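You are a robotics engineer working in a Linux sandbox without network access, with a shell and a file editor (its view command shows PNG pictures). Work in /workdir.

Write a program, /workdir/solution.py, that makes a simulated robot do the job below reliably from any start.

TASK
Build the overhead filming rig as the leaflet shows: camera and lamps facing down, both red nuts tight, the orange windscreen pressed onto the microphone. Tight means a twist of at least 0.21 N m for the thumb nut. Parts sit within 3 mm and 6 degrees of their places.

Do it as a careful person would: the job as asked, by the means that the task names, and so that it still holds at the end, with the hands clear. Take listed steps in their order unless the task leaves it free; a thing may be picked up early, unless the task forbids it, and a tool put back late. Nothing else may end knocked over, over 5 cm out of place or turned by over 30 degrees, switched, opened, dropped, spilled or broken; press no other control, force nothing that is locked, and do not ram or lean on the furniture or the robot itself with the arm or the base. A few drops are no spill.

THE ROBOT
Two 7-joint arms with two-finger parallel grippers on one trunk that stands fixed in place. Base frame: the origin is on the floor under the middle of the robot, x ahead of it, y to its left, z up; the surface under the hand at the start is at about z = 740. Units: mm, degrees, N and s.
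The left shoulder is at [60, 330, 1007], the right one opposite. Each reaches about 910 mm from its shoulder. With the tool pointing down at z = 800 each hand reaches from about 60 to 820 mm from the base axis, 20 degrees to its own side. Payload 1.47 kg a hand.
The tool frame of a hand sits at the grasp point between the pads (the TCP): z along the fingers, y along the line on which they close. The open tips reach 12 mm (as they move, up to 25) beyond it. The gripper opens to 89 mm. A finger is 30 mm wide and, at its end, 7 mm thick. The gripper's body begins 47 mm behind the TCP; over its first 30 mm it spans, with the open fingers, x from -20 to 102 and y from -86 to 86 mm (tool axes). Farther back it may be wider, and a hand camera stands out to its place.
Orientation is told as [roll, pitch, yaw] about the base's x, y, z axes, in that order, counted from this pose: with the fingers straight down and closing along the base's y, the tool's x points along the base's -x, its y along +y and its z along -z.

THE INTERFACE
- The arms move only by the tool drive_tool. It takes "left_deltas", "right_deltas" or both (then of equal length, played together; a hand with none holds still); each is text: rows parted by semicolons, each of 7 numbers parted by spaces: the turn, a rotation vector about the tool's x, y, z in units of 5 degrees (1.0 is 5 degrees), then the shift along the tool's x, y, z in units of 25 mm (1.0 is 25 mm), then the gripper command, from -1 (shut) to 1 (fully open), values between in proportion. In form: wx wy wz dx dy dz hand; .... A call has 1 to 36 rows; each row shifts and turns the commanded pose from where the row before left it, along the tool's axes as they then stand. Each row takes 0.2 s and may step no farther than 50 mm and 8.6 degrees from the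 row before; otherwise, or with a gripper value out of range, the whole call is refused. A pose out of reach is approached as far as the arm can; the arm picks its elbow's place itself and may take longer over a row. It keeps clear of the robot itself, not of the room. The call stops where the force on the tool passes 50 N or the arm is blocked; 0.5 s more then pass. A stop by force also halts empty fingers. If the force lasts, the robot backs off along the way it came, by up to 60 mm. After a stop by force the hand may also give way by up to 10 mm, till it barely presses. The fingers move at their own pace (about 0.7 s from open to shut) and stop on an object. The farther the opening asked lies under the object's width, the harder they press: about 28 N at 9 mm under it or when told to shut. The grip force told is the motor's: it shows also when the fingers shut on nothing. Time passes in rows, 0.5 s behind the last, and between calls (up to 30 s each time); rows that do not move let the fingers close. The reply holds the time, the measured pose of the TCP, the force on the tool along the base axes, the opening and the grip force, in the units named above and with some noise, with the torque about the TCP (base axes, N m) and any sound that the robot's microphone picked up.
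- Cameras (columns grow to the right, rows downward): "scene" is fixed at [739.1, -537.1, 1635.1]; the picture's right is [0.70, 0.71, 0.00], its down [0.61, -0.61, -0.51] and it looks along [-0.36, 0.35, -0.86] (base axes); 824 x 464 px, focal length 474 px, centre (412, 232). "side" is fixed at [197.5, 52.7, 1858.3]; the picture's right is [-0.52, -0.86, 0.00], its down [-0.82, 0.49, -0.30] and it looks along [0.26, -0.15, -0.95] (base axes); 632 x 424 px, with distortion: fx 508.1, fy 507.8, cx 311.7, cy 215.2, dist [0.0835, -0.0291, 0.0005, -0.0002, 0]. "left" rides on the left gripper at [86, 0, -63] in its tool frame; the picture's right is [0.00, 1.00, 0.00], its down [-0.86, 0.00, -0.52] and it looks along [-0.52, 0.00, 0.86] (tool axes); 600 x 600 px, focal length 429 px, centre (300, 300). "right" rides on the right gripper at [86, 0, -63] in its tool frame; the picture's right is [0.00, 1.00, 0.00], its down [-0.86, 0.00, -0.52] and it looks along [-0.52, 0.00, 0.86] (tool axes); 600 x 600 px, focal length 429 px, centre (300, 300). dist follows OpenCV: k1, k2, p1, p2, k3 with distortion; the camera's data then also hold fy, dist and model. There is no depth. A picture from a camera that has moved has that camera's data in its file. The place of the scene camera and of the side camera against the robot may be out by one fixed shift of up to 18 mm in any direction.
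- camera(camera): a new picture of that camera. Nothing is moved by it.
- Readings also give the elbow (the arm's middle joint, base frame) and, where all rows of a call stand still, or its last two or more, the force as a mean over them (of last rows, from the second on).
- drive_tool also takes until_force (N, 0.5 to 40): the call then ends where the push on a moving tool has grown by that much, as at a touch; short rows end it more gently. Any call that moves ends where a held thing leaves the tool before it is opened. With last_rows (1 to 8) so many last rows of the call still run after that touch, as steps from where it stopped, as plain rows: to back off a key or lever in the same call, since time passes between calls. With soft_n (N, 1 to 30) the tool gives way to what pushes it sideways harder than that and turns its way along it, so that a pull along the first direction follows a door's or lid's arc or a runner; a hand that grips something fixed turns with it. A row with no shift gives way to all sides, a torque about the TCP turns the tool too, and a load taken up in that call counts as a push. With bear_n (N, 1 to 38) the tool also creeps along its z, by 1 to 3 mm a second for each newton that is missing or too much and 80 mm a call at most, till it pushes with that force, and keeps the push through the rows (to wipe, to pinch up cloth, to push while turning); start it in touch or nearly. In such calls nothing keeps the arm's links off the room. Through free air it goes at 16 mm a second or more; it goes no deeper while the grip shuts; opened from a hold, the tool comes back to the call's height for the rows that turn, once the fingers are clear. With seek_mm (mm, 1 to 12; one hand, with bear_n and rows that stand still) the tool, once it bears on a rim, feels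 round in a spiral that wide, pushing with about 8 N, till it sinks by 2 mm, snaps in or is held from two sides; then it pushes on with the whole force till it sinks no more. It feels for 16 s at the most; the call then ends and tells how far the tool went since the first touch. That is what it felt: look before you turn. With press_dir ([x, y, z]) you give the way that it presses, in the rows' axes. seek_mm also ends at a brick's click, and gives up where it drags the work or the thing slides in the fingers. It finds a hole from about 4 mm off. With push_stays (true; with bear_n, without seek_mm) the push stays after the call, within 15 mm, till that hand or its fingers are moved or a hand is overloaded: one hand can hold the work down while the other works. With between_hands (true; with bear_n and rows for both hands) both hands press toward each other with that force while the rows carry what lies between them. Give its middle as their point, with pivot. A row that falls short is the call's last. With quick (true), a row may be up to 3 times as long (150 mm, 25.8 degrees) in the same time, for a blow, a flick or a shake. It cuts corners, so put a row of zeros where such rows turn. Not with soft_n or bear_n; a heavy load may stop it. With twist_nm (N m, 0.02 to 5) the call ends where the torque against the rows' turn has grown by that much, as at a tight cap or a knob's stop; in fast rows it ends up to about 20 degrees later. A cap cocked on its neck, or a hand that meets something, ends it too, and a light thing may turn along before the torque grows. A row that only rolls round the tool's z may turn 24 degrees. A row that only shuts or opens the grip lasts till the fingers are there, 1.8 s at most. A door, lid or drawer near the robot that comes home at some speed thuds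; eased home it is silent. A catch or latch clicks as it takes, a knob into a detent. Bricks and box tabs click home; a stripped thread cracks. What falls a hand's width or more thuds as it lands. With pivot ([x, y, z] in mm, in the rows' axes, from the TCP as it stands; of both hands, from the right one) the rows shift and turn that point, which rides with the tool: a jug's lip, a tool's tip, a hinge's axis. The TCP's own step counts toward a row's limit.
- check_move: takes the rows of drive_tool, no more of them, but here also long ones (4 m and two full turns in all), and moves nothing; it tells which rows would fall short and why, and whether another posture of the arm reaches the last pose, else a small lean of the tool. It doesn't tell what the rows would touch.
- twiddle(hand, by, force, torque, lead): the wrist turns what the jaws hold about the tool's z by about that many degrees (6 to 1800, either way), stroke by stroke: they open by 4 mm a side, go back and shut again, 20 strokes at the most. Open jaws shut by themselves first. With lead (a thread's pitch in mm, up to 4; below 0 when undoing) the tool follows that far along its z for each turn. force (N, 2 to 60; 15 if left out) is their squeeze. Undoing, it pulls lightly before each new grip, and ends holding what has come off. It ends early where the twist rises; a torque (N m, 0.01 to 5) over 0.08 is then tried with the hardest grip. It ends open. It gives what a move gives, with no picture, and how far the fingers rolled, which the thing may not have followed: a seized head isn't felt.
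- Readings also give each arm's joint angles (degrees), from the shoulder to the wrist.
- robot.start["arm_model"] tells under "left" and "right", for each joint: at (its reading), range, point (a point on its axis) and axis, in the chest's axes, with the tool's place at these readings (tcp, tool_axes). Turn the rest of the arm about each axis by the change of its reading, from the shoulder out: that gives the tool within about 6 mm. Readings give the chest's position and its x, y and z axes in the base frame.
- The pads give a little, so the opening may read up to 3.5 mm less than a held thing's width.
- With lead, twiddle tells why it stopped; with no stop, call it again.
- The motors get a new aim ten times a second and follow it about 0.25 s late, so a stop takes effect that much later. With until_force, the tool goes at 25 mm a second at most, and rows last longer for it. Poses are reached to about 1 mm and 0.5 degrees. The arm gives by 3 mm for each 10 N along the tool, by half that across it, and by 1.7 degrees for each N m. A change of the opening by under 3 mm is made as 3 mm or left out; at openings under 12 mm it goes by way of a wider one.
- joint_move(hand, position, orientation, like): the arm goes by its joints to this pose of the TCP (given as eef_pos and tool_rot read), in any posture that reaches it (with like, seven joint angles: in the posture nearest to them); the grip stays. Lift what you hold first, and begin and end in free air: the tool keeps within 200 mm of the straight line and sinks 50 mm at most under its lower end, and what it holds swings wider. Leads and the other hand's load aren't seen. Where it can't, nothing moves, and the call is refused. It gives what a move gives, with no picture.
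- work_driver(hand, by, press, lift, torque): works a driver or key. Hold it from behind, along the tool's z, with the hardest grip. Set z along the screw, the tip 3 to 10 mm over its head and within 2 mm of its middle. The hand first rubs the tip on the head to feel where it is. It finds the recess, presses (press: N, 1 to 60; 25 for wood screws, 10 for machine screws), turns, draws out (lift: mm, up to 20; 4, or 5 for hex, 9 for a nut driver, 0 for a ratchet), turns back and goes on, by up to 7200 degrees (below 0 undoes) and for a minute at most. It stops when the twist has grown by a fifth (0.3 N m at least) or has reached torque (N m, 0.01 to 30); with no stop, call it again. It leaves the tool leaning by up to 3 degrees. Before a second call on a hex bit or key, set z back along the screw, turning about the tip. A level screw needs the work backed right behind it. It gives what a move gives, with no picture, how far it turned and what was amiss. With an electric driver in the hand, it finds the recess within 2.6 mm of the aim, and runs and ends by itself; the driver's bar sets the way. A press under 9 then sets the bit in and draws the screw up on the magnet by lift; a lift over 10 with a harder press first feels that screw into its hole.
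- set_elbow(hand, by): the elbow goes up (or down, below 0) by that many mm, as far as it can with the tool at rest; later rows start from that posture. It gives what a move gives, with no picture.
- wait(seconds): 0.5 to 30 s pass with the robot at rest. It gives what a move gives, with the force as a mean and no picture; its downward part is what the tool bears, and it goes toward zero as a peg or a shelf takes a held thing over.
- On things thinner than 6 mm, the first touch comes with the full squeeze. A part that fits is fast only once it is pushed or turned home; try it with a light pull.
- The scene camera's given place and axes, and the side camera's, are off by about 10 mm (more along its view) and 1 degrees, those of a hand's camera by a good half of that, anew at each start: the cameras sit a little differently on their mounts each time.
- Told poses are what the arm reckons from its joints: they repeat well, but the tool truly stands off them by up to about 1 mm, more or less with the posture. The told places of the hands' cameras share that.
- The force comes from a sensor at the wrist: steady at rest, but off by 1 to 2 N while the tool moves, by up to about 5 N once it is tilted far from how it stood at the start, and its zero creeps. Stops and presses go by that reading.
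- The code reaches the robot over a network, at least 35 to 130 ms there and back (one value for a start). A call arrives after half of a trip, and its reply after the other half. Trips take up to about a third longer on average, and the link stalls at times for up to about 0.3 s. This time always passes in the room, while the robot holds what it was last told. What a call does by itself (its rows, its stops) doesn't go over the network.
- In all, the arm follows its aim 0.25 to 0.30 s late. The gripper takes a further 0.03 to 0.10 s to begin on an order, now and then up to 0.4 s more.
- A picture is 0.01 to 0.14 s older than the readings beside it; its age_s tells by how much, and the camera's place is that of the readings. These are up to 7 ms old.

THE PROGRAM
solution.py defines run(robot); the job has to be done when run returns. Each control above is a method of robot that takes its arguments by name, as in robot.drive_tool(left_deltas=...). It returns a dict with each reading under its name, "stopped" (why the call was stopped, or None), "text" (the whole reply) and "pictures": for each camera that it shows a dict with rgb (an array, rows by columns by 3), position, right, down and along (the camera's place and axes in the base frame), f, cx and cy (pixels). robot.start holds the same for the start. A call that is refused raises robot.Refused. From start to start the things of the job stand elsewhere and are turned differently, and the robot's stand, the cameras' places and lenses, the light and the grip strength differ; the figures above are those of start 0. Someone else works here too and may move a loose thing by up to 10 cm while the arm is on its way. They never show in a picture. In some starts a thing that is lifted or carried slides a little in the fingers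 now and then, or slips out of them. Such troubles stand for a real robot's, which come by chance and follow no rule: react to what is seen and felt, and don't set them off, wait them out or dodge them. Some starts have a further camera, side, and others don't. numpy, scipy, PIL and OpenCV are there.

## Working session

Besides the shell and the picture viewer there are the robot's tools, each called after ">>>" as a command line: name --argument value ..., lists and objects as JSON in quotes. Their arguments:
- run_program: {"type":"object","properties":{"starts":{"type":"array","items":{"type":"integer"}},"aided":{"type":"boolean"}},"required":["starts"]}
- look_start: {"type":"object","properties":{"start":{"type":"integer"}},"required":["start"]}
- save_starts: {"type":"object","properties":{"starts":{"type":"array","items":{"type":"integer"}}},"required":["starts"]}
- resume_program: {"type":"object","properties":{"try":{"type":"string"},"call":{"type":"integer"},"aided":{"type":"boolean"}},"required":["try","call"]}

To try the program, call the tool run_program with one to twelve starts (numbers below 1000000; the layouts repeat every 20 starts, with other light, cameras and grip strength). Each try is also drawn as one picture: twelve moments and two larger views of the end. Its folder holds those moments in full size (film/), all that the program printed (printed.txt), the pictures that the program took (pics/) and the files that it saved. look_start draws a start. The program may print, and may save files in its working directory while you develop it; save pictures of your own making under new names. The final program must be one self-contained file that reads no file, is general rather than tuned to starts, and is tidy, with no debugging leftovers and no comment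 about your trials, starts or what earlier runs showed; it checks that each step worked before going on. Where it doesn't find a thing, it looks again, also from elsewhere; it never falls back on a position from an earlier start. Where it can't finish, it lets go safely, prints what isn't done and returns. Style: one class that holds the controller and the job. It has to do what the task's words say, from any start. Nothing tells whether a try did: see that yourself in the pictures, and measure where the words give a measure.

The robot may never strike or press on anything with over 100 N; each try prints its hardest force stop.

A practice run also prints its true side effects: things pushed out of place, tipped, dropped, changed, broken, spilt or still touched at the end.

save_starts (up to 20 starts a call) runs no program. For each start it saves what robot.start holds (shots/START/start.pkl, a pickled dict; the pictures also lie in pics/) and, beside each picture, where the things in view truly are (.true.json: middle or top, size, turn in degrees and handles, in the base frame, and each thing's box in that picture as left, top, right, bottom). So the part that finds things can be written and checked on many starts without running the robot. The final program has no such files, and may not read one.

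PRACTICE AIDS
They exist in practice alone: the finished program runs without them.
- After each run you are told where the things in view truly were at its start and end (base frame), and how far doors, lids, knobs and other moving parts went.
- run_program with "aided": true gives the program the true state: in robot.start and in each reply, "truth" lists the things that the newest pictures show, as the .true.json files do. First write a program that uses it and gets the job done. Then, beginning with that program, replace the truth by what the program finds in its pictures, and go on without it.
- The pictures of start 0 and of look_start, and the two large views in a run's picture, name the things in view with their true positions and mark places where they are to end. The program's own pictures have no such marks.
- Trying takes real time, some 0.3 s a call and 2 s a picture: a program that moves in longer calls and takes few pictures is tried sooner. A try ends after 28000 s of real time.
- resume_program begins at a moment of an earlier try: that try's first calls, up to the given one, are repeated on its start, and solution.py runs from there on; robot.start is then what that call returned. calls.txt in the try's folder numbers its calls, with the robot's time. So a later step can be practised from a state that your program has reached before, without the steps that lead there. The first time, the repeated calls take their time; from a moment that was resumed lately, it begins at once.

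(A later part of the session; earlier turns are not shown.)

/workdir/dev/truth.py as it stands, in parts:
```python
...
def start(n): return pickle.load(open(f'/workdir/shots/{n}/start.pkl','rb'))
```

```bash
cd /workdir; ls runs/002_start0 runs/002_start0/pics; head -c 2500 runs/002_start0/printed.txt; head -5 runs/002_start0/calls.txt; python3 - <<'E'
import cv2,glob,numpy as np
fs=sorted(glob.glob('runs/002_start0/pics/*right.png')); print(fs)
ims=[cv2.rotate(cv2.imread(f),cv2.ROTATE_180) for f in fs[-13:]]
cv2.imwrite('v/leaf_all.png',cv2.resize(ims[0],None,fx=2,fy=2,interpolation=cv2.INTER_CUBIC))
g=np.vstack([np.hstack([i[130:560,60:540] for i in ims[1+r*4:5+r*4]]) for r in range(3)]); cv2.imwrite('v/leaf.png',g)
E
```

```text
runs/002_start0:
calls.txt
film
film.png
pics
printed.txt
solution.py

runs/002_start0/pics:
000_left.json
000_left.png
000_right.json
000_right.png
000_scene.json
000_scene.png
000_side.json
000_side.png
002_right.json
002_right.png
004_right.json
004_right.png
006_right.json
006_right.png
009_right.json
009_right.png
011_right.json
011_right.png
013_right.json
013_right.png
016_right.json
016_right.png
018_right.json
018_right.png
020_right.json
020_right.png
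022_right.json
022_right.png
025_right.json
025_right.png
027_right.json
027_right.png
029_right.json
029_right.png
031_right.json
031_right.png
move[ 450 -330 1050] right t 1.6 [450.2, -330.2, 1049.3] [-0.1, -32.8, -7.1] F [1.1, -0.2, 0.2] T [0.03, 0.14, 0.0] w 88.8 0.0 J [-46.3, -54.6, 39.0, 148.5, 45.0, 50.2, 154.3] None
time: 1.6
left_eef_pos: [520.7, 21.3, 1052.7]
left_tool_rot: [0.1, 0.0, 0.2]
left_contact_force: [0.0, 0.0, 0.1]
left_ft_torque: [0.0, -0.01, -0.01]
left_gripper_width: 88.8
left_finger_force: 0.0
left_joint angles: [11.6, 16.9, 27.2, 83.4, -7.8, 81.6, -140.9]
left_elbow: [182.0, 280.1, 1273.9]
right_eef_pos: [450.2, -330.2, 1049.3]
right_tool_rot: [-0.1, -32.8, -7.1]
right_contact_force: [1.1, -0.2, 0.2]
right_ft_torque: [0.03, 0.14, 0.0]
right_gripper_width: 88.8
right_finger_force: 0.0
right_joint angles: [-46.3, -54.6, 39.0, 148.5, 45.0, 50.2, 154.3]
right_elbow: [-65.0, -151.0, 1209.9]
right joints allow a turn about the tool's z of: [30.0, -360.0]
chest position: [0.1, 0.1, 1007.0]
chest axes: [[1.0, 0.0, -0.0001], [0.0, 1.0, 0.0], [0.0001, 0.0, 1.0]] dict_keys(['stopped', 'text', 'time', 'left_eef_pos', 'left_tool_rot', 'left_contact_force', 'left_ft_torque', 'left_gripper_width', 'left_finger_force', 'left_joint angles', 'left_elbow', 'right_eef_pos', 'right_tool_rot', 'right_contact_force', 'right_ft_torque', 'right_gripper_width', 'right_finger_force', 'right_joint angles', 'right_elbow', "right joints allow a turn about the tool's z of", 'chest position', 'chest axes', 'pictures']) dict_keys([])
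taken dict_keys(['stopped', 'text', 'taken', 'pictures'])
move[ 587.9 -313.1 1015.4] right t 3.1 [588.8, -312.8, 1016.8] [0.1, -33.0, -6.8] F [1.2, -0.3, 0.3] T [0.04, 0.13, 0.01] w 88.8 0.1 J [-70.5, -28.3, 69.1, 130.1, 41.2, 32.1, 160.8] None
move[ 753.8 -203.2 1036.3] right t 4.7 [753.0, -204.3, 1036.8] [-0.2, -32.9, -7.3] F [0.6, -0.4, 0.2] T [0.05, 0.07, 0.01] w 88.8 0.0 J [-117.6, -46.0, 107.6, 84.5, 46.6, 48.6, 174.9] None
move[ 742.7 -287.3 1036.3] right t 6.1 [743.5, -286.3, 1035.7] [0.2, -33.3, -6.8] F [0.7, -0.1, 0.2] T [0.02, 0.09, -0.01] w 88.8 0.1 J [-120.7, -40.0, 108.1, 92.1, 47.9, 44.5, 164.2] None
move[ 731.  -376.4 1036.3] right t 8.2 [731.1, -375.9, 1036.2] [0.1, -33.2, -7.2] F [0.6, -0.1, 0.1] T [0.01, 0.07, -0.01] w 88.8 0.1 J [-126.7, -36.5, 107.6, 95.6, 50.6, 44.2, 153.7] None
move[ 720.  -460.6 1036.3] right t 9.6 [719.9, -460.7, 1036.9] [-0.4, -32.9, -6.5] F [1.0, -0.1, 0.1] T [0.01, 0.12, -0.02] w 88.8 0.1 J [-137.0, -34.0, 110.7, 95.0, 51.7, 45.6, 144.5] None
move[ 714.2 -197.8  956.2] right t 11.7 [714.8, -197.9, 957.2] [0.4, -33.0, -7.4] F [0.8, -1 1.6 s drive_tool
2 1.7 s camera
3 3.1 s drive_tool
4 3.1 s camera
5 4.7 s drive_tool
['runs/002_start0/pics/000_right.png', 'runs/002_start0/pics/002_right.png', 'runs/002_start0/pics/004_right.png', 'runs/002_start0/pics/006_right.png', 'runs/002_start0/pics/009_right.png', 'runs/002_start0/pics/011_right.png', 'runs/002_start0/pics/013_right.png', 'runs/002_start0/pics/016_right.png', 'runs/002_start0/pics/018_right.png', 'runs/002_start0/pics/020_right.png', 'runs/002_start0/pics/022_right.png', 'runs/002_start0/pics/025_right.png', 'runs/002_start0/pics/027_right.png', 'runs/002_start0/pics/029_right.png', 'runs/002_start0/pics/031_right.png']
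```

View /workdir/v/leaf.png

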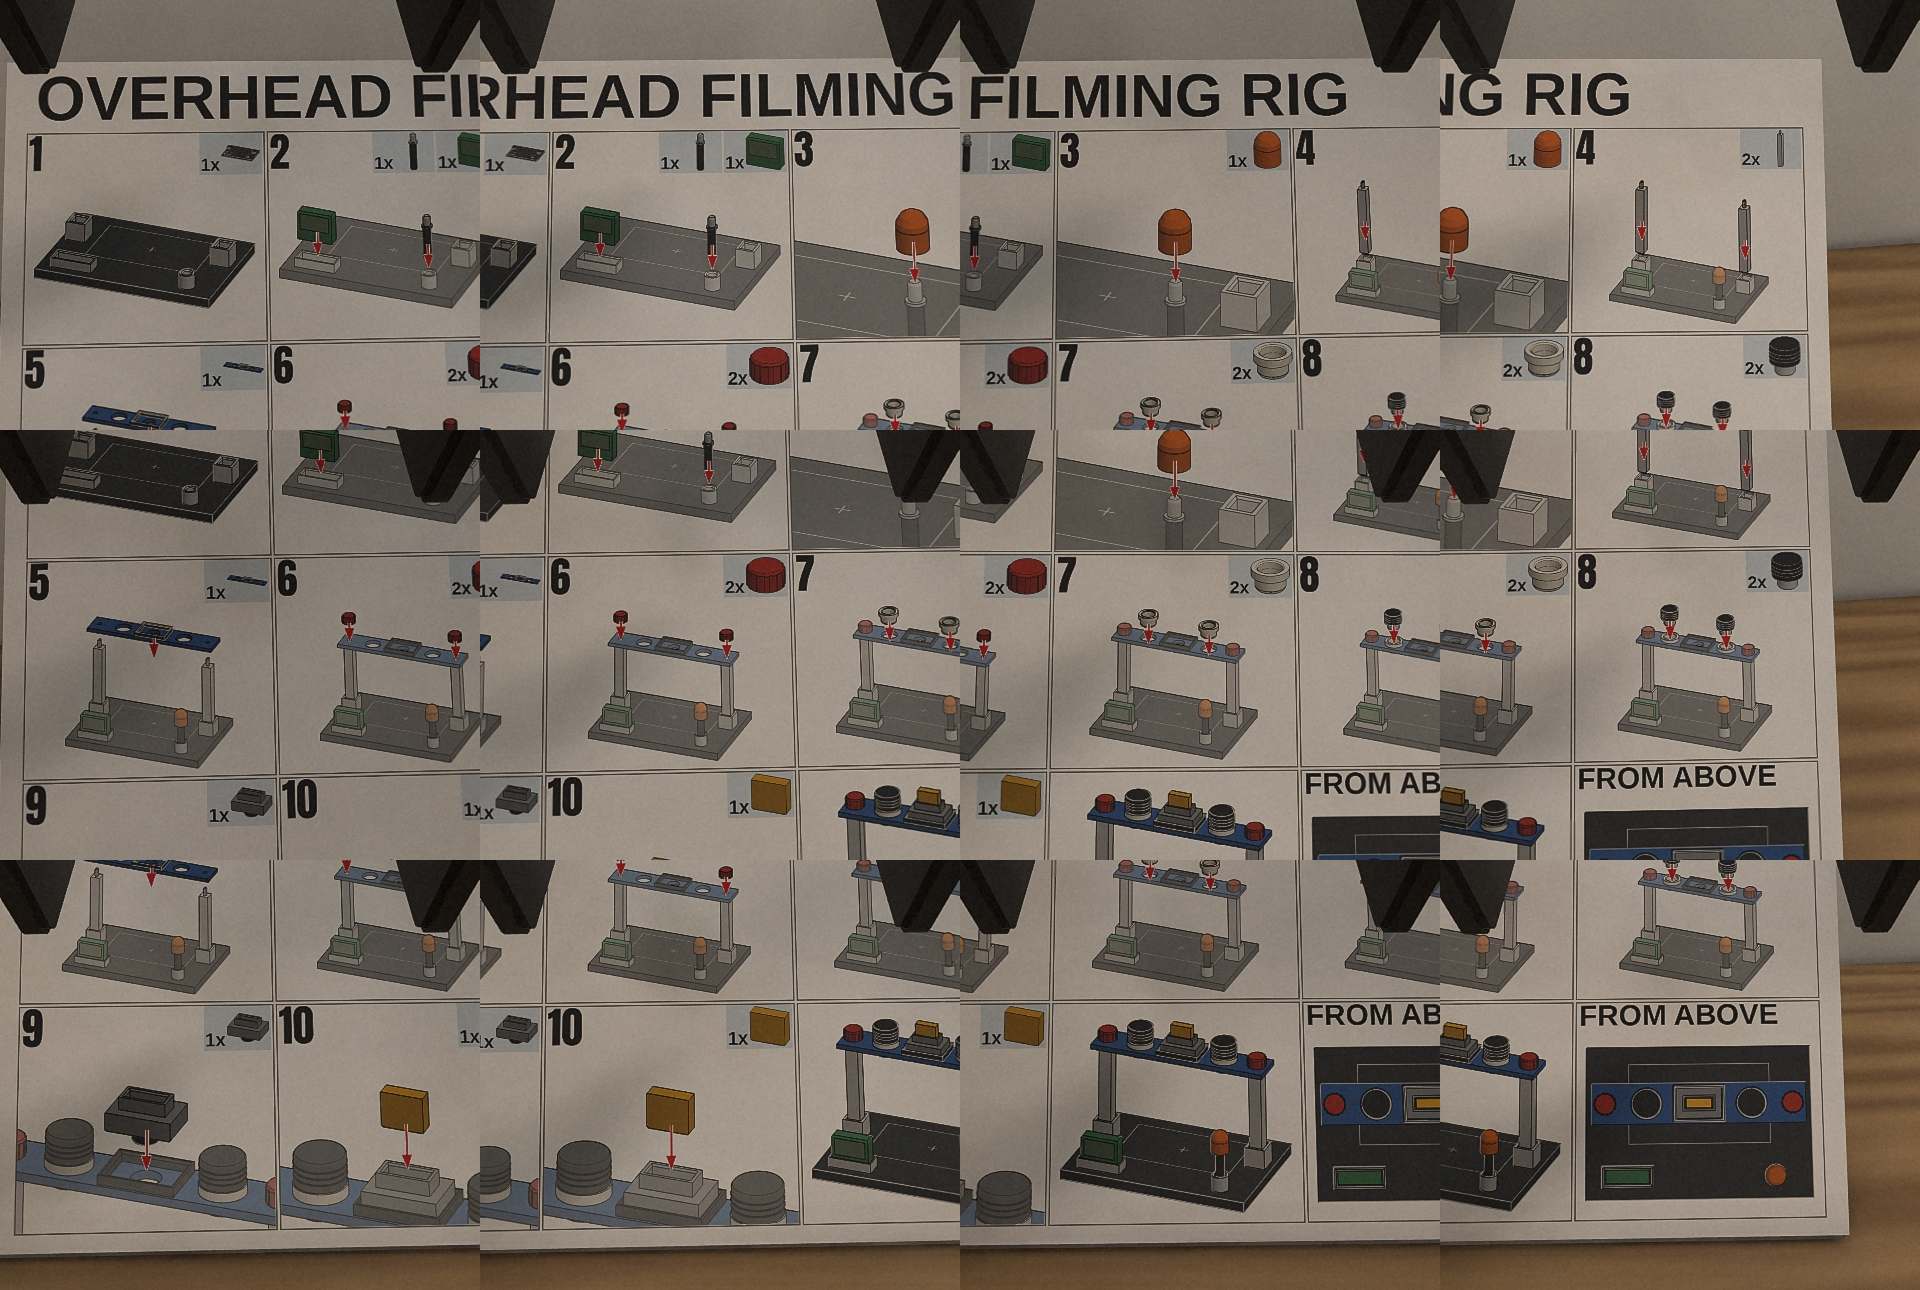

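```bash
cd /workdir; cat > dev/base0.py <<'E'
import numpy as np, cv2, pickle, time
from scipy.spatial.transform import Rotation as Rot
DOWN=np.diag([-1.,1,-1])
def rot(rpy): return Rot.from_euler('xyz',rpy,degrees=True).as_matrix()@DOWN
CAM=np.array([86.,0,-63]); LOOK=np.array([-0.5155,0,0.8569])
def log(*a):
    with open('log.txt','a') as f: print(*a,file=f)
class Dev:
    def __init__(s,robot):
        s.r=robot; s.last=robot.start; s.n=0
        s.grip={h:(1.0 if robot.start[h+'_gripper_width']>85 else -1.0) for h in('left','right')}
    def pose(s,h): return np.array(s.last[h+'_eef_pos']),rot(s.last[h+'_tool_rot'])
    def show(s,h,tag=''):
        l=s.last; log(tag,h[0],'t',l['time'],l[h+'_eef_pos'],l[h+'_tool_rot'],'F',l[h+'_contact_force'],'T',l[h+'_ft_torque'],'w',l[h+'_gripper_width'],l[h+'_finger_force'],'J',[int(j) for j in l[h+'_joint angles']],l['stopped'] or '', *[f'{k}={v}' for k,v in l.items() if not k.startswith(('left','right','chest','time','text','stopped','pictures','truth','arm_model'))])
    def rows(s,h,p,R,step=40,ang=7.5):
        p0,R0=s.pose(h); w=Rot.from_matrix(R0.T@R).as_rotvec()
        n=int(max(1,np.ceil(np.linalg.norm(p-p0)/step),np.ceil(np.degrees(np.linalg.norm(w))/ang)))
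        out=[];Rk=R0
        for k in range(n):
            out.append([*np.degrees(w)/n/5,*(Rk.T@(p-p0))/n/25,s.grip[h]]); Rk=Rk@Rot.from_rotvec(w/n).as_matrix()
        return out
    def drive(s,h,rows,**k):
        for i in range(0,len(rows),36):
            s.last=s.r.drive_tool(**{h+'_deltas':'; '.join(' '.join(f'{x:.4f}' for x in r) for r in rows[i:i+36])},**k)
            if s.last['stopped']: break
        return s.last
    def move(s,h,p,rpy=None,step=40,ang=7.5,still=0,**k):
        R=s.pose(h)[1] if rpy is None else (rot(rpy) if np.ndim(rpy)==1 else rpy)
        s.drive(h,s.rows(h,np.array(p,float),R,step,ang)+[[0]*6+[s.grip[h]]]*still,**k); s.show(h,f'move{np.round(p,1)}')
        return s.last
    def hand(s,h,mm):
        s.grip[h]=float(np.clip(mm/44.5-1,-1,1)); s.drive(h,[[0]*6+[s.grip[h]]]); s.show(h,f'hand{mm}')
    def look(s,h,target,dist,rpy,name=None):
        R=rot(rpy); s.move(h,np.array(target)-R@LOOK*dist-R@CAM,rpy,still=3); return s.pic(h,name)
    def pic(s,c,name=None):
        r=s.r.camera(camera=c); p=r['pictures'][c]
        if name: pickle.dump((p,{k:v for k,v in s.last.items() if k!='pictures'},r.get('truth')),open(f'pic_{name}.pkl','wb'))
        return p
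E
cat dev/base0.py > solution.py; cat >> solution.py <<'E'
def run(robot):
    d=Dev(robot)
    d.move('left',[400,250,1100],[0,0,0])
    h='right'
    for name,t in dict(cam=[285,-324,770],bat=[295,-439,760],rec=[449,-441,770],lamp=[494,-362,765],dif=[389,-371,757]).items():
        d.look(h,t,190,[0,31,0],name+'_top')
        d.look(h,t,190,[0,0,0],name+'_a')
        d.look(h,t,190,[0,0,60],name+'_b')
    d.look(h,[450,-28,750],330,[0,31,0],'plate_top')
    d.look(h,[450,-28,750],330,[0,0,0],'plate_a')
    for name,t in dict(s1=[575,-20,780],s2=[325,-40,780],s3=[540,50,770],s4=[335,40,770]).items():
        d.look(h,t,200,[0,31,0],name+'_top')
        d.look(h,t,200,[0,0,20],name+'_a')
    d.move(h,[400,-355,1050],[0,0,0])
    h='left'
    for name,t in dict(nut=[295,175,755],wind=[380,207,765],mic=[431,143,810]).items():
        d.look(h,t,200,[0,31,0],name+'_top')
        d.move(h,[300,180,1000],[0,0,0])
    d.look(h,[295,175,755],190,[0,0,0],'nut_a')
    d.look(h,[380,207,765],190,[0,0,0],'wind_a')
    d.look(h,[431,143,800],200,[0,0,0],'mic_a')
    d.move(h,[400,180,1030],[0,0,0])
    d.look(h,[520,177,910],190,[0,0,0],'post_a')
    d.look(h,[520,177,910],190,[0,31,0],'post_top')
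    d.look(h,[477,367,760],330,[0,31,0],'bridge_top')
    d.look(h,[477,367,760],330,[0,0,0],'bridge_a')
    d.look(h,[477,367,760],300,[0,0,-80],'bridge_b')
    d.look(h,[410,230,760],420,[0,31,0],'tray_top')
E
```

```text
(no output)
```

>>> run_program --starts '[0]' --aided true

```text
start 0: the program ran to its end; ended at 101 s after 80 calls; force stops 0; side effects: none; picture: runs/003_start0/film.png
truly, at the start (base frame, mm): filming plate middle [450.0, -28.0, 764.0], turned -176.0 degrees; camera bridge middle [477.0, 367.0, 757.0], turned 1.0 degrees; square post middle [520.0, 210.0, 833.0], turned -89.0 degrees; lamp diffuser middle [383.0, -296.0, 756.0], turned -85.0 degrees; puck lamp middle [488.0, -287.0, 764.0], turned -85.0 degrees; square post middle [521.0, 145.0, 833.0], turned -89.0 degrees; lamp diffuser middle [389.0, -371.0, 756.0], turned -85.0 degrees; puck lamp middle [494.0, -362.0, 764.0], turned -85.0 degrees; video camera middle [285.0, -324.0, 765.0], turned -85.0 degrees; camera battery middle [295.0, -439.0, 759.0], turned -85.0 degrees; sound recorder middle [449.0, -441.0, 770.0], turned 5.0 degrees; microphone middle [431.0, 143.0, 784.0], turned -89.0 degrees; thumb nut middle [294.0, 210.0, 752.0], turned -89.0 degrees; thumb nut middle [296.0, 142.0, 752.0], turned -89.0 degrees; microphone windscreen middle [380.0, 207.0, 761.0], turned -89.0 degrees; camera tray middle [394.0, -370.0, 748.0], turned -85.0 degrees
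truly, at the end (base frame, mm): filming plate middle [450.0, -28.0, 764.0], turned -176.0 degrees; camera bridge middle [477.0, 367.0, 757.0], turned 1.0 degrees; square post middle [519.0, 210.0, 833.0], turned -89.0 degrees; lamp diffuser middle [383.0, -296.0, 756.0], turned -85.0 degrees; puck lamp middle [488.0, -287.0, 764.0], turned -85.0 degrees; square post middle [521.0, 145.0, 833.0], turned -89.0 degrees; lamp diffuser middle [389.0, -371.0, 756.0], turned -85.0 degrees; puck lamp middle [494.0, -362.0, 764.0], turned -85.0 degrees; video camera middle [285.0, -324.0, 765.0], turned -85.0 degrees; camera battery middle [295.0, -439.0, 759.0], turned -85.0 degrees; sound recorder middle [449.0, -441.0, 770.0], turned 5.0 degrees; microphone middle [431.0, 143.0, 784.0], turned -89.0 degrees; thumb nut middle [294.0, 210.0, 752.0], turned -89.0 degrees; thumb nut middle [296.0, 142.0, 752.0], turned -89.0 degrees; microphone windscreen middle [380.0, 207.0, 761.0], turned -89.0 degrees; camera tray middle [394.0, -370.0, 748.0], turned -85.0 degrees
```

```bash
cd /workdir; cat > dev/view.py <<'E'
import pickle,cv2,numpy as np,glob,os
def load(run,name): return pickle.load(open(glob.glob(f'/workdir/runs/{run:03d}_*/pic_{name}.pkl')[0],'rb'))
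def crop(im,c=(300,300),r=110,s=400):
    im=cv2.copyMakeBorder(im,300,300,300,300,cv2.BORDER_CONSTANT); x,y=int(c[0])+300,int(c[1])+300
    return cv2.resize(im[y-r:y+r,x-r:x+r],(s,s),interpolation=cv2.INTER_CUBIC)
def gam(im,g=0.7): return (255*(im/255.)**g).astype(np.uint8)
def grid(ims,n,out):
    ims=list(ims)
    while len(ims)%n: ims.append(np.zeros_like(ims[0]))
    cv2.imwrite('/workdir/v/'+out+'.png',np.vstack([np.hstack(ims[i:i+n]) for i in range(0,len(ims),n)])[:,:,::-1])
E
ls runs/003_start0 | head -50 | tr '\n' ' '; python3 - <<'E'
import sys; sys.path.insert(0,'dev')
from view import *
grid([gam(crop(load(3,f'{n}_{v}')[0]['rgb'],r=100,s=330)) for v in('top','a','b') for n in('cam','bat','rec','lamp','dif') ],5,'a')
print(load(3,'cam_top')[2])
E
```

```text
calls.txt film film.png log.txt pic_bat_a.pkl pic_bat_b.pkl pic_bat_top.pkl pic_bridge_a.pkl pic_bridge_b.pkl pic_bridge_top.pkl pic_cam_a.pkl pic_cam_b.pkl pic_cam_top.pkl pic_dif_a.pkl pic_dif_b.pkl pic_dif_top.pkl pic_lamp_a.pkl pic_lamp_b.pkl pic_lamp_top.pkl pic_mic_a.pkl pic_mic_top.pkl pic_nut_a.pkl pic_nut_top.pkl pic_plate_a.pkl pic_plate_top.pkl pic_post_a.pkl pic_post_top.pkl pic_rec_a.pkl pic_rec_b.pkl pic_rec_top.pkl pic_s1_a.pkl pic_s1_top.pkl pic_s2_a.pkl pic_s2_top.pkl pic_s3_a.pkl pic_s3_top.pkl pic_s4_a.pkl pic_s4_top.pkl pic_tray_top.pkl pic_wind_a.pkl pic_wind_top.pkl pics printed.txt solution.py [{'name': 'filming plate', 'centre': [450.0, -28.0, 764.0], 'size': [300.0, 200.0, 48.0], 'yaw': -176.0, 'tilt': 0, 'foot_top_z': [740.0, 788.0]}, {'name': 'camera bridge', 'centre': [477.0, 367.0, 757.0], 'size': [286.0, 54.0, 17.0], 'yaw': 1.0, 'tilt': 19, 'foot_top_z': [740.0, 774.0]}, {'name': 'square post', 'centre': [520.0, 210.0, 833.0], 'size': [20.0, 20.0, 178.0], 'yaw': -89.0, 'tilt':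 0, 'foot_top_z': [744.0, 922.0]}, {'name': 'lamp diffuser', 'centre': [383.0, -296.0, 756.0], 'size': [42.0, 42.0, 25.0], 'yaw': -85.0, 'tilt': 0, 'foot_top_z': [744.0, 769.0]}, {'name': 'puck lamp', 'centre': [488.0, -287.0, 764.0], 'size': [40.0, 40.0, 40.0], 'yaw': -85.0, 'tilt': 0, 'foot_top_z': [744.0, 784.0]}, {'name': 'square post', 'centre': [521.0, 145.0, 833.0], 'size': [20.0, 20.0, 178.0], 'yaw': -89.0, 'tilt': 0, 'foot_top_z': [744.0, 922.0]}, {'name': 'lamp diffuser', 'centre': [389.0, -371.0, 756.0], 'size': [42.0, 42.0, 25.0], 'yaw': -85.0, 'tilt': 0, 'foot_top_z': [744.0, 769.0]}, {'name': 'puck lamp', 'centre': [494.0, -362.0, 764.0], 'size': [40.0, 40.0, 40.0], 'yaw': -85.0, 'tilt': 0, 'foot_top_z': [744.0, 784.0]}, {'name': 'video camera', 'centre': [285.0, -324.0, 765.0], 'size': [60.0, 40.0, 42.0], 'yaw': -85.0, 'tilt': 0, 'foot_top_z': [744.0, 786.0]}, {'name': 'camera battery', 'centre': [295.0, -439.0, 759.0], 'size': [34.0, 12.0, 30.0], 'yaw': -85.0, 'tilt': 0, 'foot_top_z': [744.0, 774.0]}, {'name': 'sound recorder', 'centre': [449.0, -441.0, 770.0], 'size': [60.0, 20.0, 52.0], 'yaw': 5.0, 'tilt': 0, 'foot_top_z': [744.0, 796.0]}, {'name': 'microphone', 'centre': [431.0, 143.0, 784.0], 'size': [18.0, 18.0, 80.0], 'yaw': -89.0, 'tilt': 0, 'foot_top_z': [744.0, 824.0]}, {'name': 'thumb nut', 'centre': [294.0, 210.0, 752.0], 'size': [28.0, 28.0, 17.0], 'yaw': -89.0, 'tilt': 0, 'foot_top_z': [744.0, 761.0]}, {'name': 'thumb nut', 'centre': [296.0, 142.0, 752.0], 'size': [28.0, 28.0, 17.0], 'yaw': -89.0, 'tilt': 0, 'foot_top_z': [744.0, 761.0]}, {'name': 'microphone windscreen', 'centre': [380.0, 207.0, 761.0], 'size': [28.0, 28.0, 34.0], 'yaw': -89.0, 'tilt': 0, 'foot_top_z': [744.0, 778.0]}, {'name': 'camera tray', 'centre': [394.0, -370.0, 748.0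], 'size': [240.0, 330.0, 16.0], 'yaw': -85.0, 'tilt': 0, 'foot_top_z': [740.0, 756.0]}]
```

View /workdir/v/a.png

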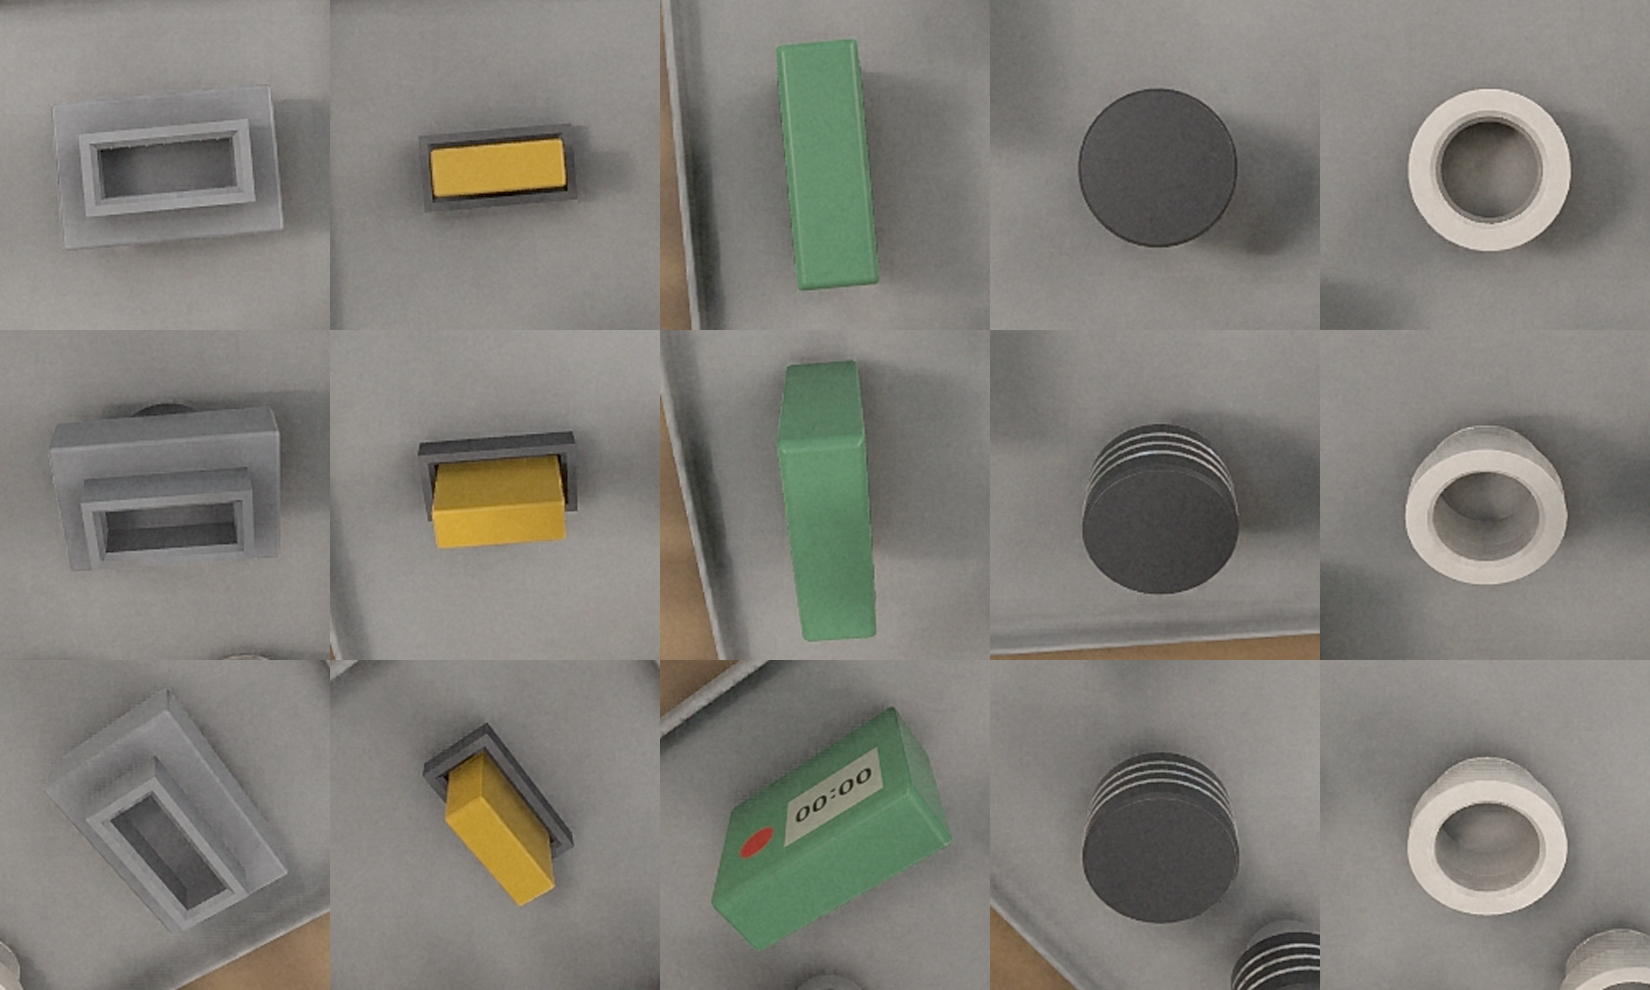

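```bash
cd /workdir; python3 - <<'E'
import sys; sys.path.insert(0,'dev')
from view import *
grid([gam(crop(load(3,f'{n}_{v}')[0]['rgb'],r=110,s=330)) for v in('top','a') for n in('s1','s3','s4','nut','wind')]+[gam(crop(load(3,n)[0]['rgb'],r=r,s=330)) for n,r in(('mic_top',60),('mic_a',110),('post_top',130),('post_a',130),('s2_a',60))],5,'a')
grid([gam(load(3,n)[0]['rgb']) for n in('plate_top','tray_top','bridge_top','bridge_a','bridge_b','plate_a')],3,'b')
E
```

```text
(no output)
```

View /workdir/v/a.png

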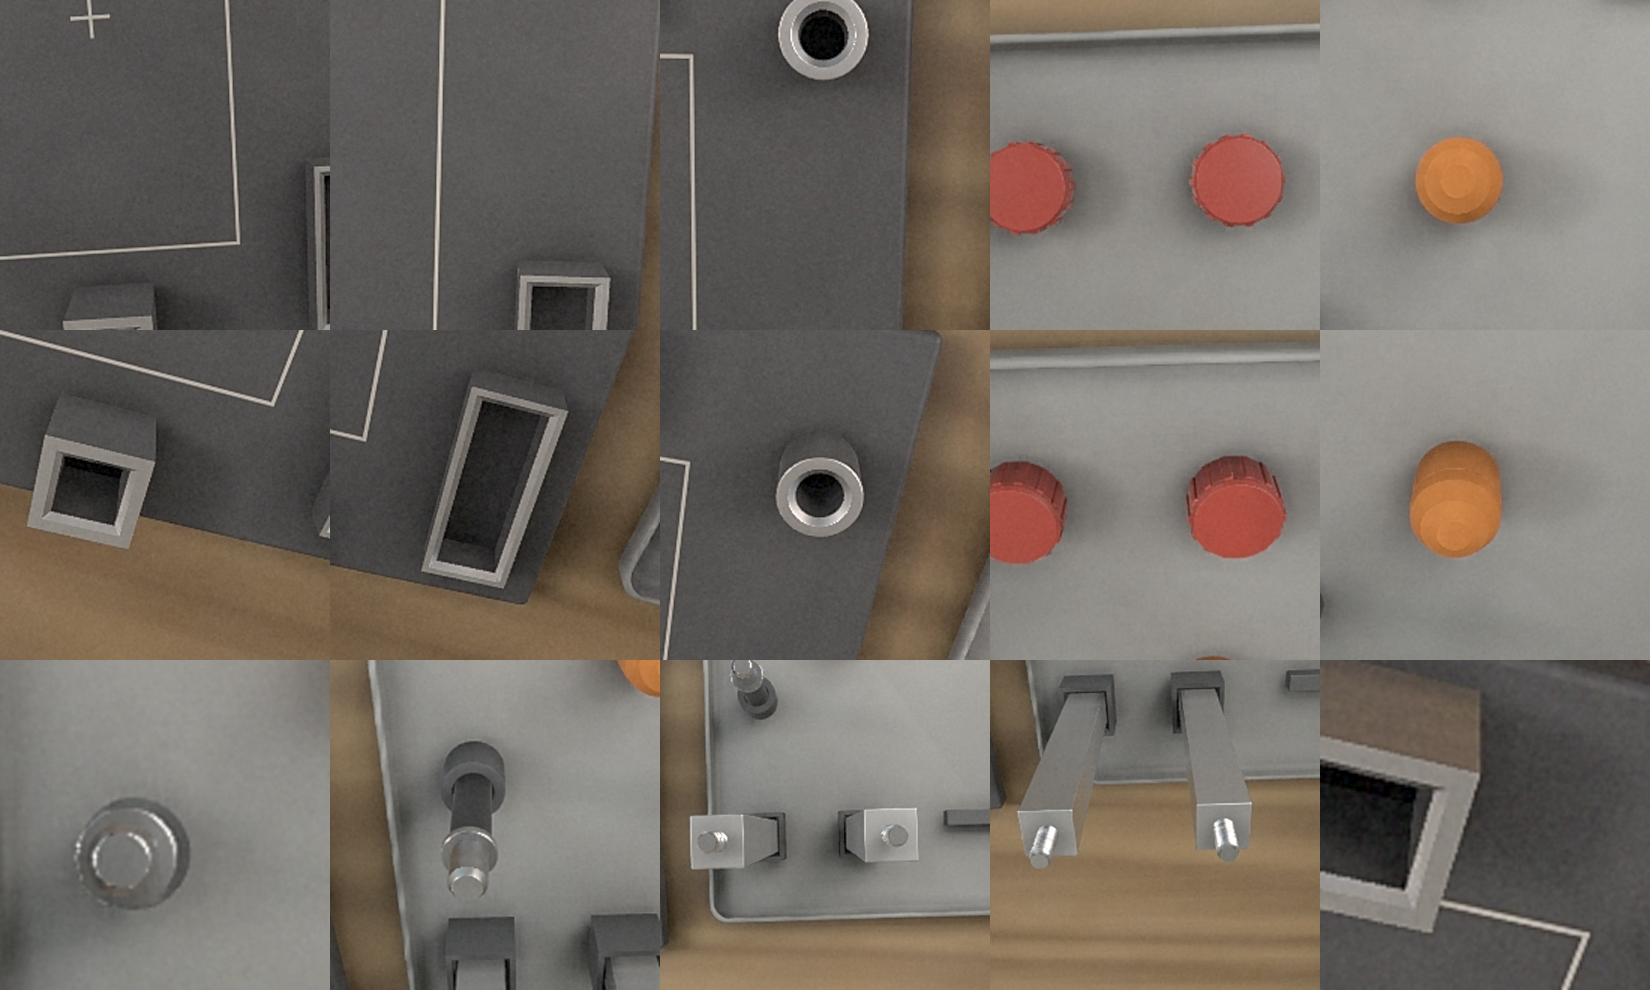

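View /workdir/v/b.png

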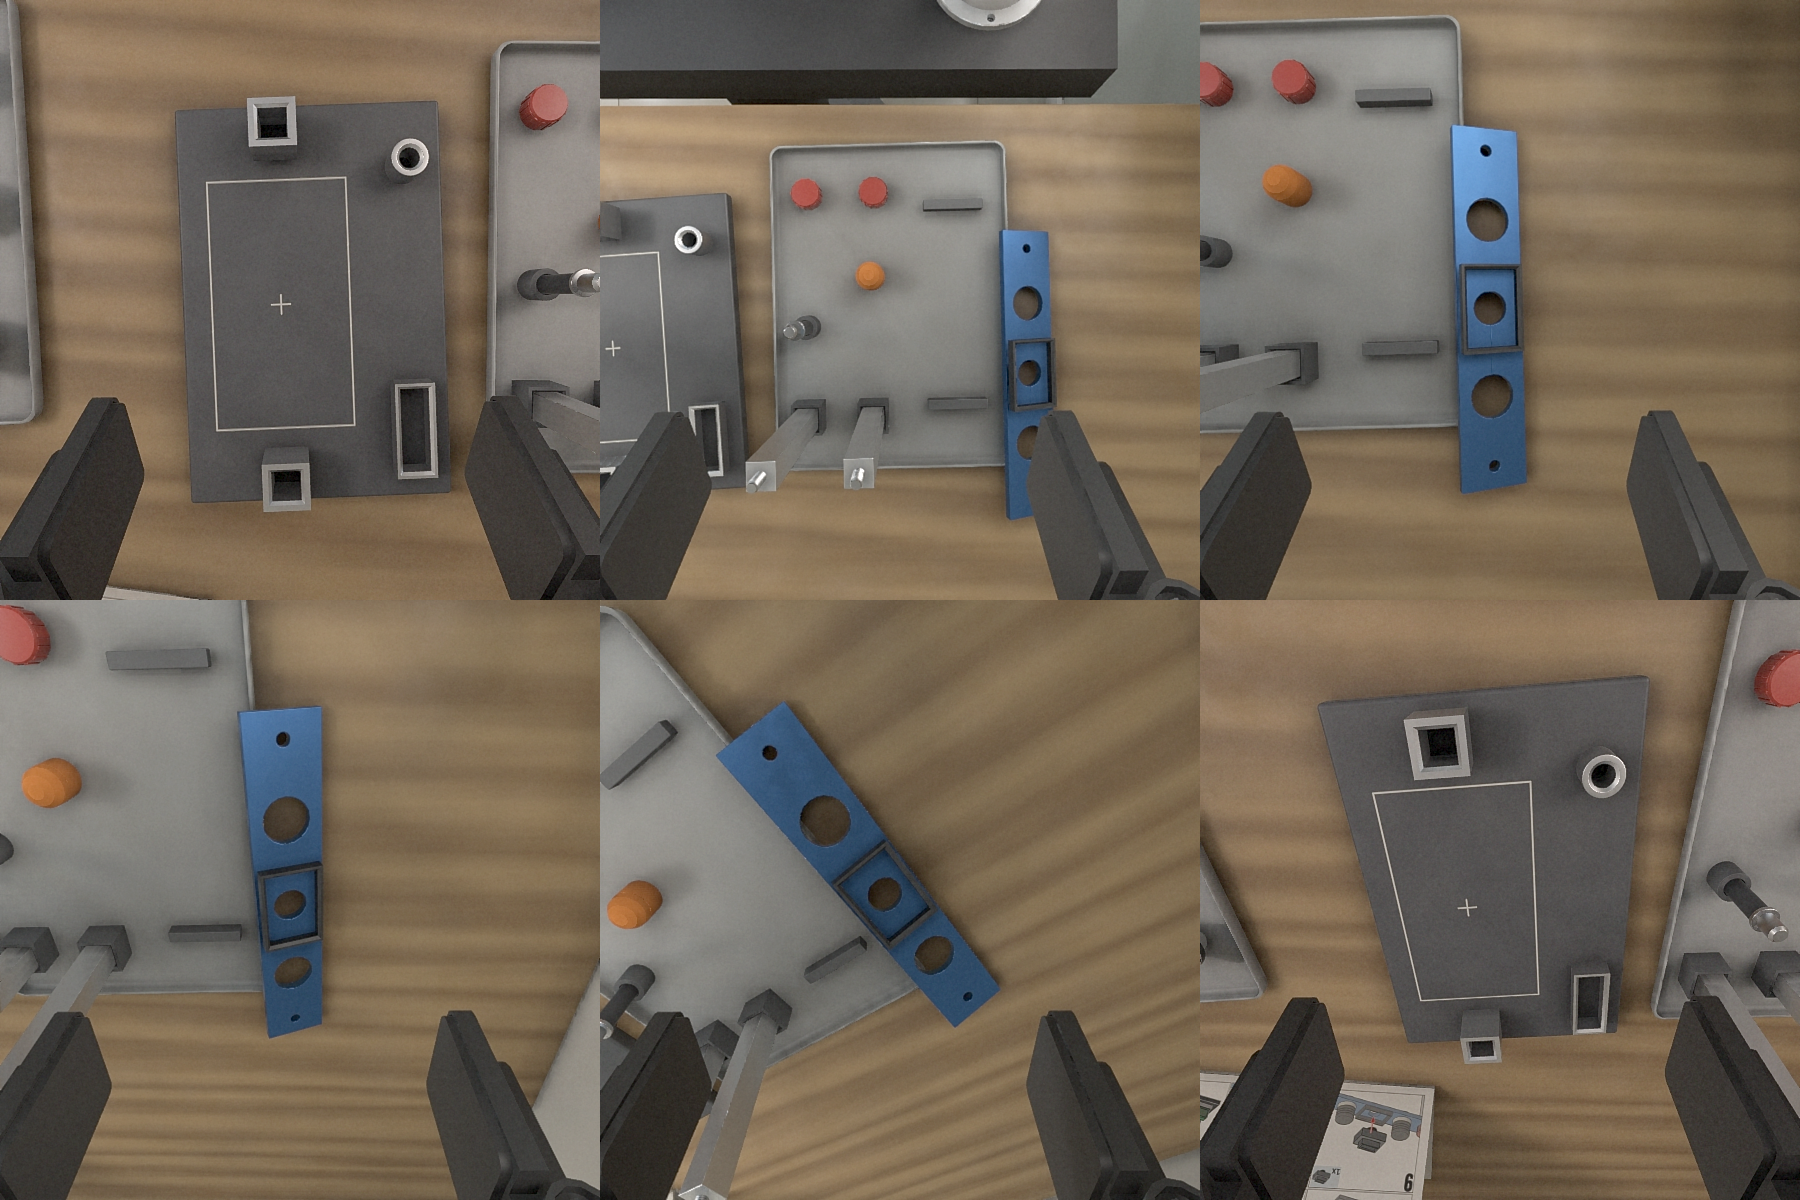

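```bash
cd /workdir; sed -e 's/F \[.*J/J/' runs/003_start0/log.txt | cut -c1-230 | sed -n '1,5p;17,19p;27,50p' | sed -e 's/right joints allow.*of//'
```

```text
move[ 400  250 1100] l t 2.0 [399.2, 250.2, 1099.8] [-0.2, -0.1, 0.2] J [0, -25, 10, 119, 4, 85, -171] 
move[ 326.2 -324.   861.7] r t 4.6 [326.2, -323.7, 861.6] [-0.2, 31.0, -0.3] J [-65, -9, 65, 139, 7, 75, 174] 
move[ 273.1 -324.   869.8] r t 6.8 [273.1, -324.8, 869.8] [0.2, 0.0, 0.2] J [-34, -61, 38, 170, 36, 68, 151] 
move[ 279.  -334.3  869.8] r t 9.7 [279.3, -334.2, 869.6] [-0.2, -0.1, 60.0] J [-24, -53, 26, 171, 24, 60, 100] 
move[ 336.2 -439.   851.7] r t 12.8 [335.9, -439.1, 851.9] [0.2, 31.1, 0.2] J [-64, 2, 49, 134, -10, 73, 170] 
move[491.1 -28.  981.7] r t 46.8 [486.8, -37.7, 978.1] [0.5, 30.2, 2.3] J [62, 78, -111, 61, 87, 144, 174] 
move[365.9 -28.  969.8] r t 49.8 [366.0, -26.3, 970.0] [-0.1, 0.1, 0.0] J [102, 102, -131, 116, 82, 132, 168] 
move[616.2 -20.  881.7] r t 51.6 [519.1, -23.0, 915.3] [-0.2, 19.3, 0.3] J [69, 87, -113, 72, 92, 132, 175] 
move[ 400 -355 1050] r t 68.9 [402.3, -354.7, 1050.2] [0.0, 0.4, 0.3] J [76, 75, -131, 122, 52, 114, 120] 
move[336.2 175.  856.7] l t 71.5 [336.0, 175.1, 857.2] [-0.2, 31.0, -0.5] J [5, 3, 16, 132, 10, 73, -164] 
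move[ 300  180 1000] l t 73.1 [300.0, 179.7, 1000.1] [0.1, -0.1, 0.1] J [8, -41, 18, 144, 12, 75, -160] 
move[421.2 207.  866.7] l t 75.3 [421.5, 207.2, 865.5] [-0.1, 31.1, 0.2] J [1, 15, 13, 115, 4, 79, -166] 
move[ 300  180 1000] l t 77.1 [299.5, 180.7, 1000.7] [0.2, -0.1, -0.1] J [7, -41, 19, 144, 13, 75, -161] 
move[472.2 143.  911.7] l t 79.3 [472.0, 142.3, 910.8] [-0.4, 31.0, -0.4] J [3, 24, 18, 94, 3, 90, -158] 
move[ 300  180 1000] l t 81.1 [300.4, 178.9, 1000.2] [0.1, -0.1, 0.2] J [6, -41, 20, 144, 13, 75, -161] 
move[283.1 175.  854.8] l t 83.0 [282.1, 175.9, 856.1] [0.1, 0.1, 0.1] J [9, -34, 27, 164, 20, 48, -160] 
move[368.1 207.  864.8] l t 84.9 [369.0, 207.0, 864.0] [0.1, 0.2, -0.3] J [0, -18, 22, 153, 9, 45, -166] 
move[413.9 143.  908.4] l t 86.7 [413.8, 142.7, 908.6] [0.1, 0.1, 0.2] J [0, -9, 26, 136, 5, 52, -156] 
move[ 400  180 1030] l t 88.2 [398.6, 180.0, 1029.5] [-0.2, -0.3, 0.1] J [-1, -23, 21, 127, 8, 73, -164] 
move[ 508.1  177.  1009.8] l t 90.0 [508.3, 177.1, 1009.7] [-0.1, -0.1, -0.3] J [-3, 0, 22, 110, 0, 69, -161] 
move[ 561.2  177.  1001.7] l t 92.2 [562.0, 176.8, 1001.8] [0.4, 31.2, 0.2] J [3, 44, 20, 49, -3, 118, -158] 
move[518.1 367.  991.7] l t 94.5 [517.1, 366.8, 991.6] [0.0, 30.9, 0.1] J [-25, 27, 30, 79, -11, 107, -175] 
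move[392.9 367.  979.8] l t 96.9 [392.6, 367.1, 979.8] [-0.1, 0.1, 0.2] J [-127, 43, 132, 138, -31, 76, -157] 
move[465.1 434.6 954.1] l t 98.9 [421.1, 401.0, 969.7] [1.2, 1.0, -32.8] J [-101, 66, 118, 130, -55, 95, -175] stopped in row 6 (left hand): the arm was blocked (forearm on something outside); the commanded pose is now the measure
move[ 451.   230.  1081.7] l t 101.3 [450.9, 230.4, 1082.7] [-0.2, 31.0, 0.2] J [-47, 38, 86, 81, -18, 119, -139]  the left forearm leant on something, up to 16 N= hardest press of base, trunk or arm so far=61 N stops so far=1
```

>>> save_starts --starts '[20,21,22,23,24,25,26,27,28,29,30,31,32,33,34,35,36,37,38,39]'

```text
shots/20: start.pkl, pics/000_scene.true.json, pics/000_right.true.json, pics/000_left.true.json, pics/000_side.true.json
shots/21: start.pkl, pics/000_scene.true.json, pics/000_right.true.json, pics/000_left.true.json, pics/000_side.true.json
shots/22: start.pkl, pics/000_scene.true.json, pics/000_right.true.json, pics/000_left.true.json, pics/000_side.true.json
shots/23: start.pkl, pics/000_scene.true.json, pics/000_right.true.json, pics/000_left.true.json, pics/000_side.true.json
shots/24: start.pkl, pics/000_scene.true.json, pics/000_right.true.json, pics/000_left.true.json, pics/000_side.true.json
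shots/25: start.pkl, pics/000_scene.true.json, pics/000_right.true.json, pics/000_left.true.json, pics/000_side.true.json
shots/26: start.pkl, pics/000_scene.true.json, pics/000_right.true.json, pics/000_left.true.json, pics/000_side.true.json
shots/27: start.pkl, pics/000_scene.true.json, pics/000_right.true.json, pics/000_left.true.json, pics/000_side.true.json
shots/28: start.pkl, pics/000_scene.true.json, pics/000_right.true.json, pics/000_left.true.json, pics/000_side.true.json
shots/29: start.pkl, pics/000_scene.true.json, pics/000_right.true.json, pics/000_left.true.json, pics/000_side.true.json
shots/30: start.pkl, pics/000_scene.true.json, pics/000_right.true.json, pics/000_left.true.json, pics/000_side.true.json
shots/31: start.pkl, pics/000_scene.true.json, pics/000_right.true.json, pics/000_left.true.json, pics/000_side.true.json
shots/32: start.pkl, pics/000_scene.true.json, pics/000_right.true.json, pics/000_left.true.json, pics/000_side.true.json
shots/33: start.pkl, pics/000_scene.true.json, pics/000_right.true.json, pics/000_left.true.json, pics/000_side.true.json
shots/34: start.pkl, pics/000_scene.true.json, pics/000_right.true.json, pics/000_left.true.json, pics/000_side.true.json
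shots/35: start.pkl, pics/000_scene.true.json, pics/000_right.true.json, pics/000_left.true.json, pics/000_side.true.json
shots/36: start.pkl, pics/000_scene.true.json, pics/000_right.true.json, pics/000_left.true.json, pics/000_side.true.json
shots/37: start.pkl, pics/000_scene.true.json, pics/000_right.true.json, pics/000_left.true.json, pics/000_side.true.json
shots/38: start.pkl, pics/000_scene.true.json, pics/000_right.true.json, pics/000_left.true.json, pics/000_side.true.json
shots/39: start.pkl, pics/000_scene.true.json, pics/000_right.true.json, pics/000_left.true.json, pics/000_side.true.json
```

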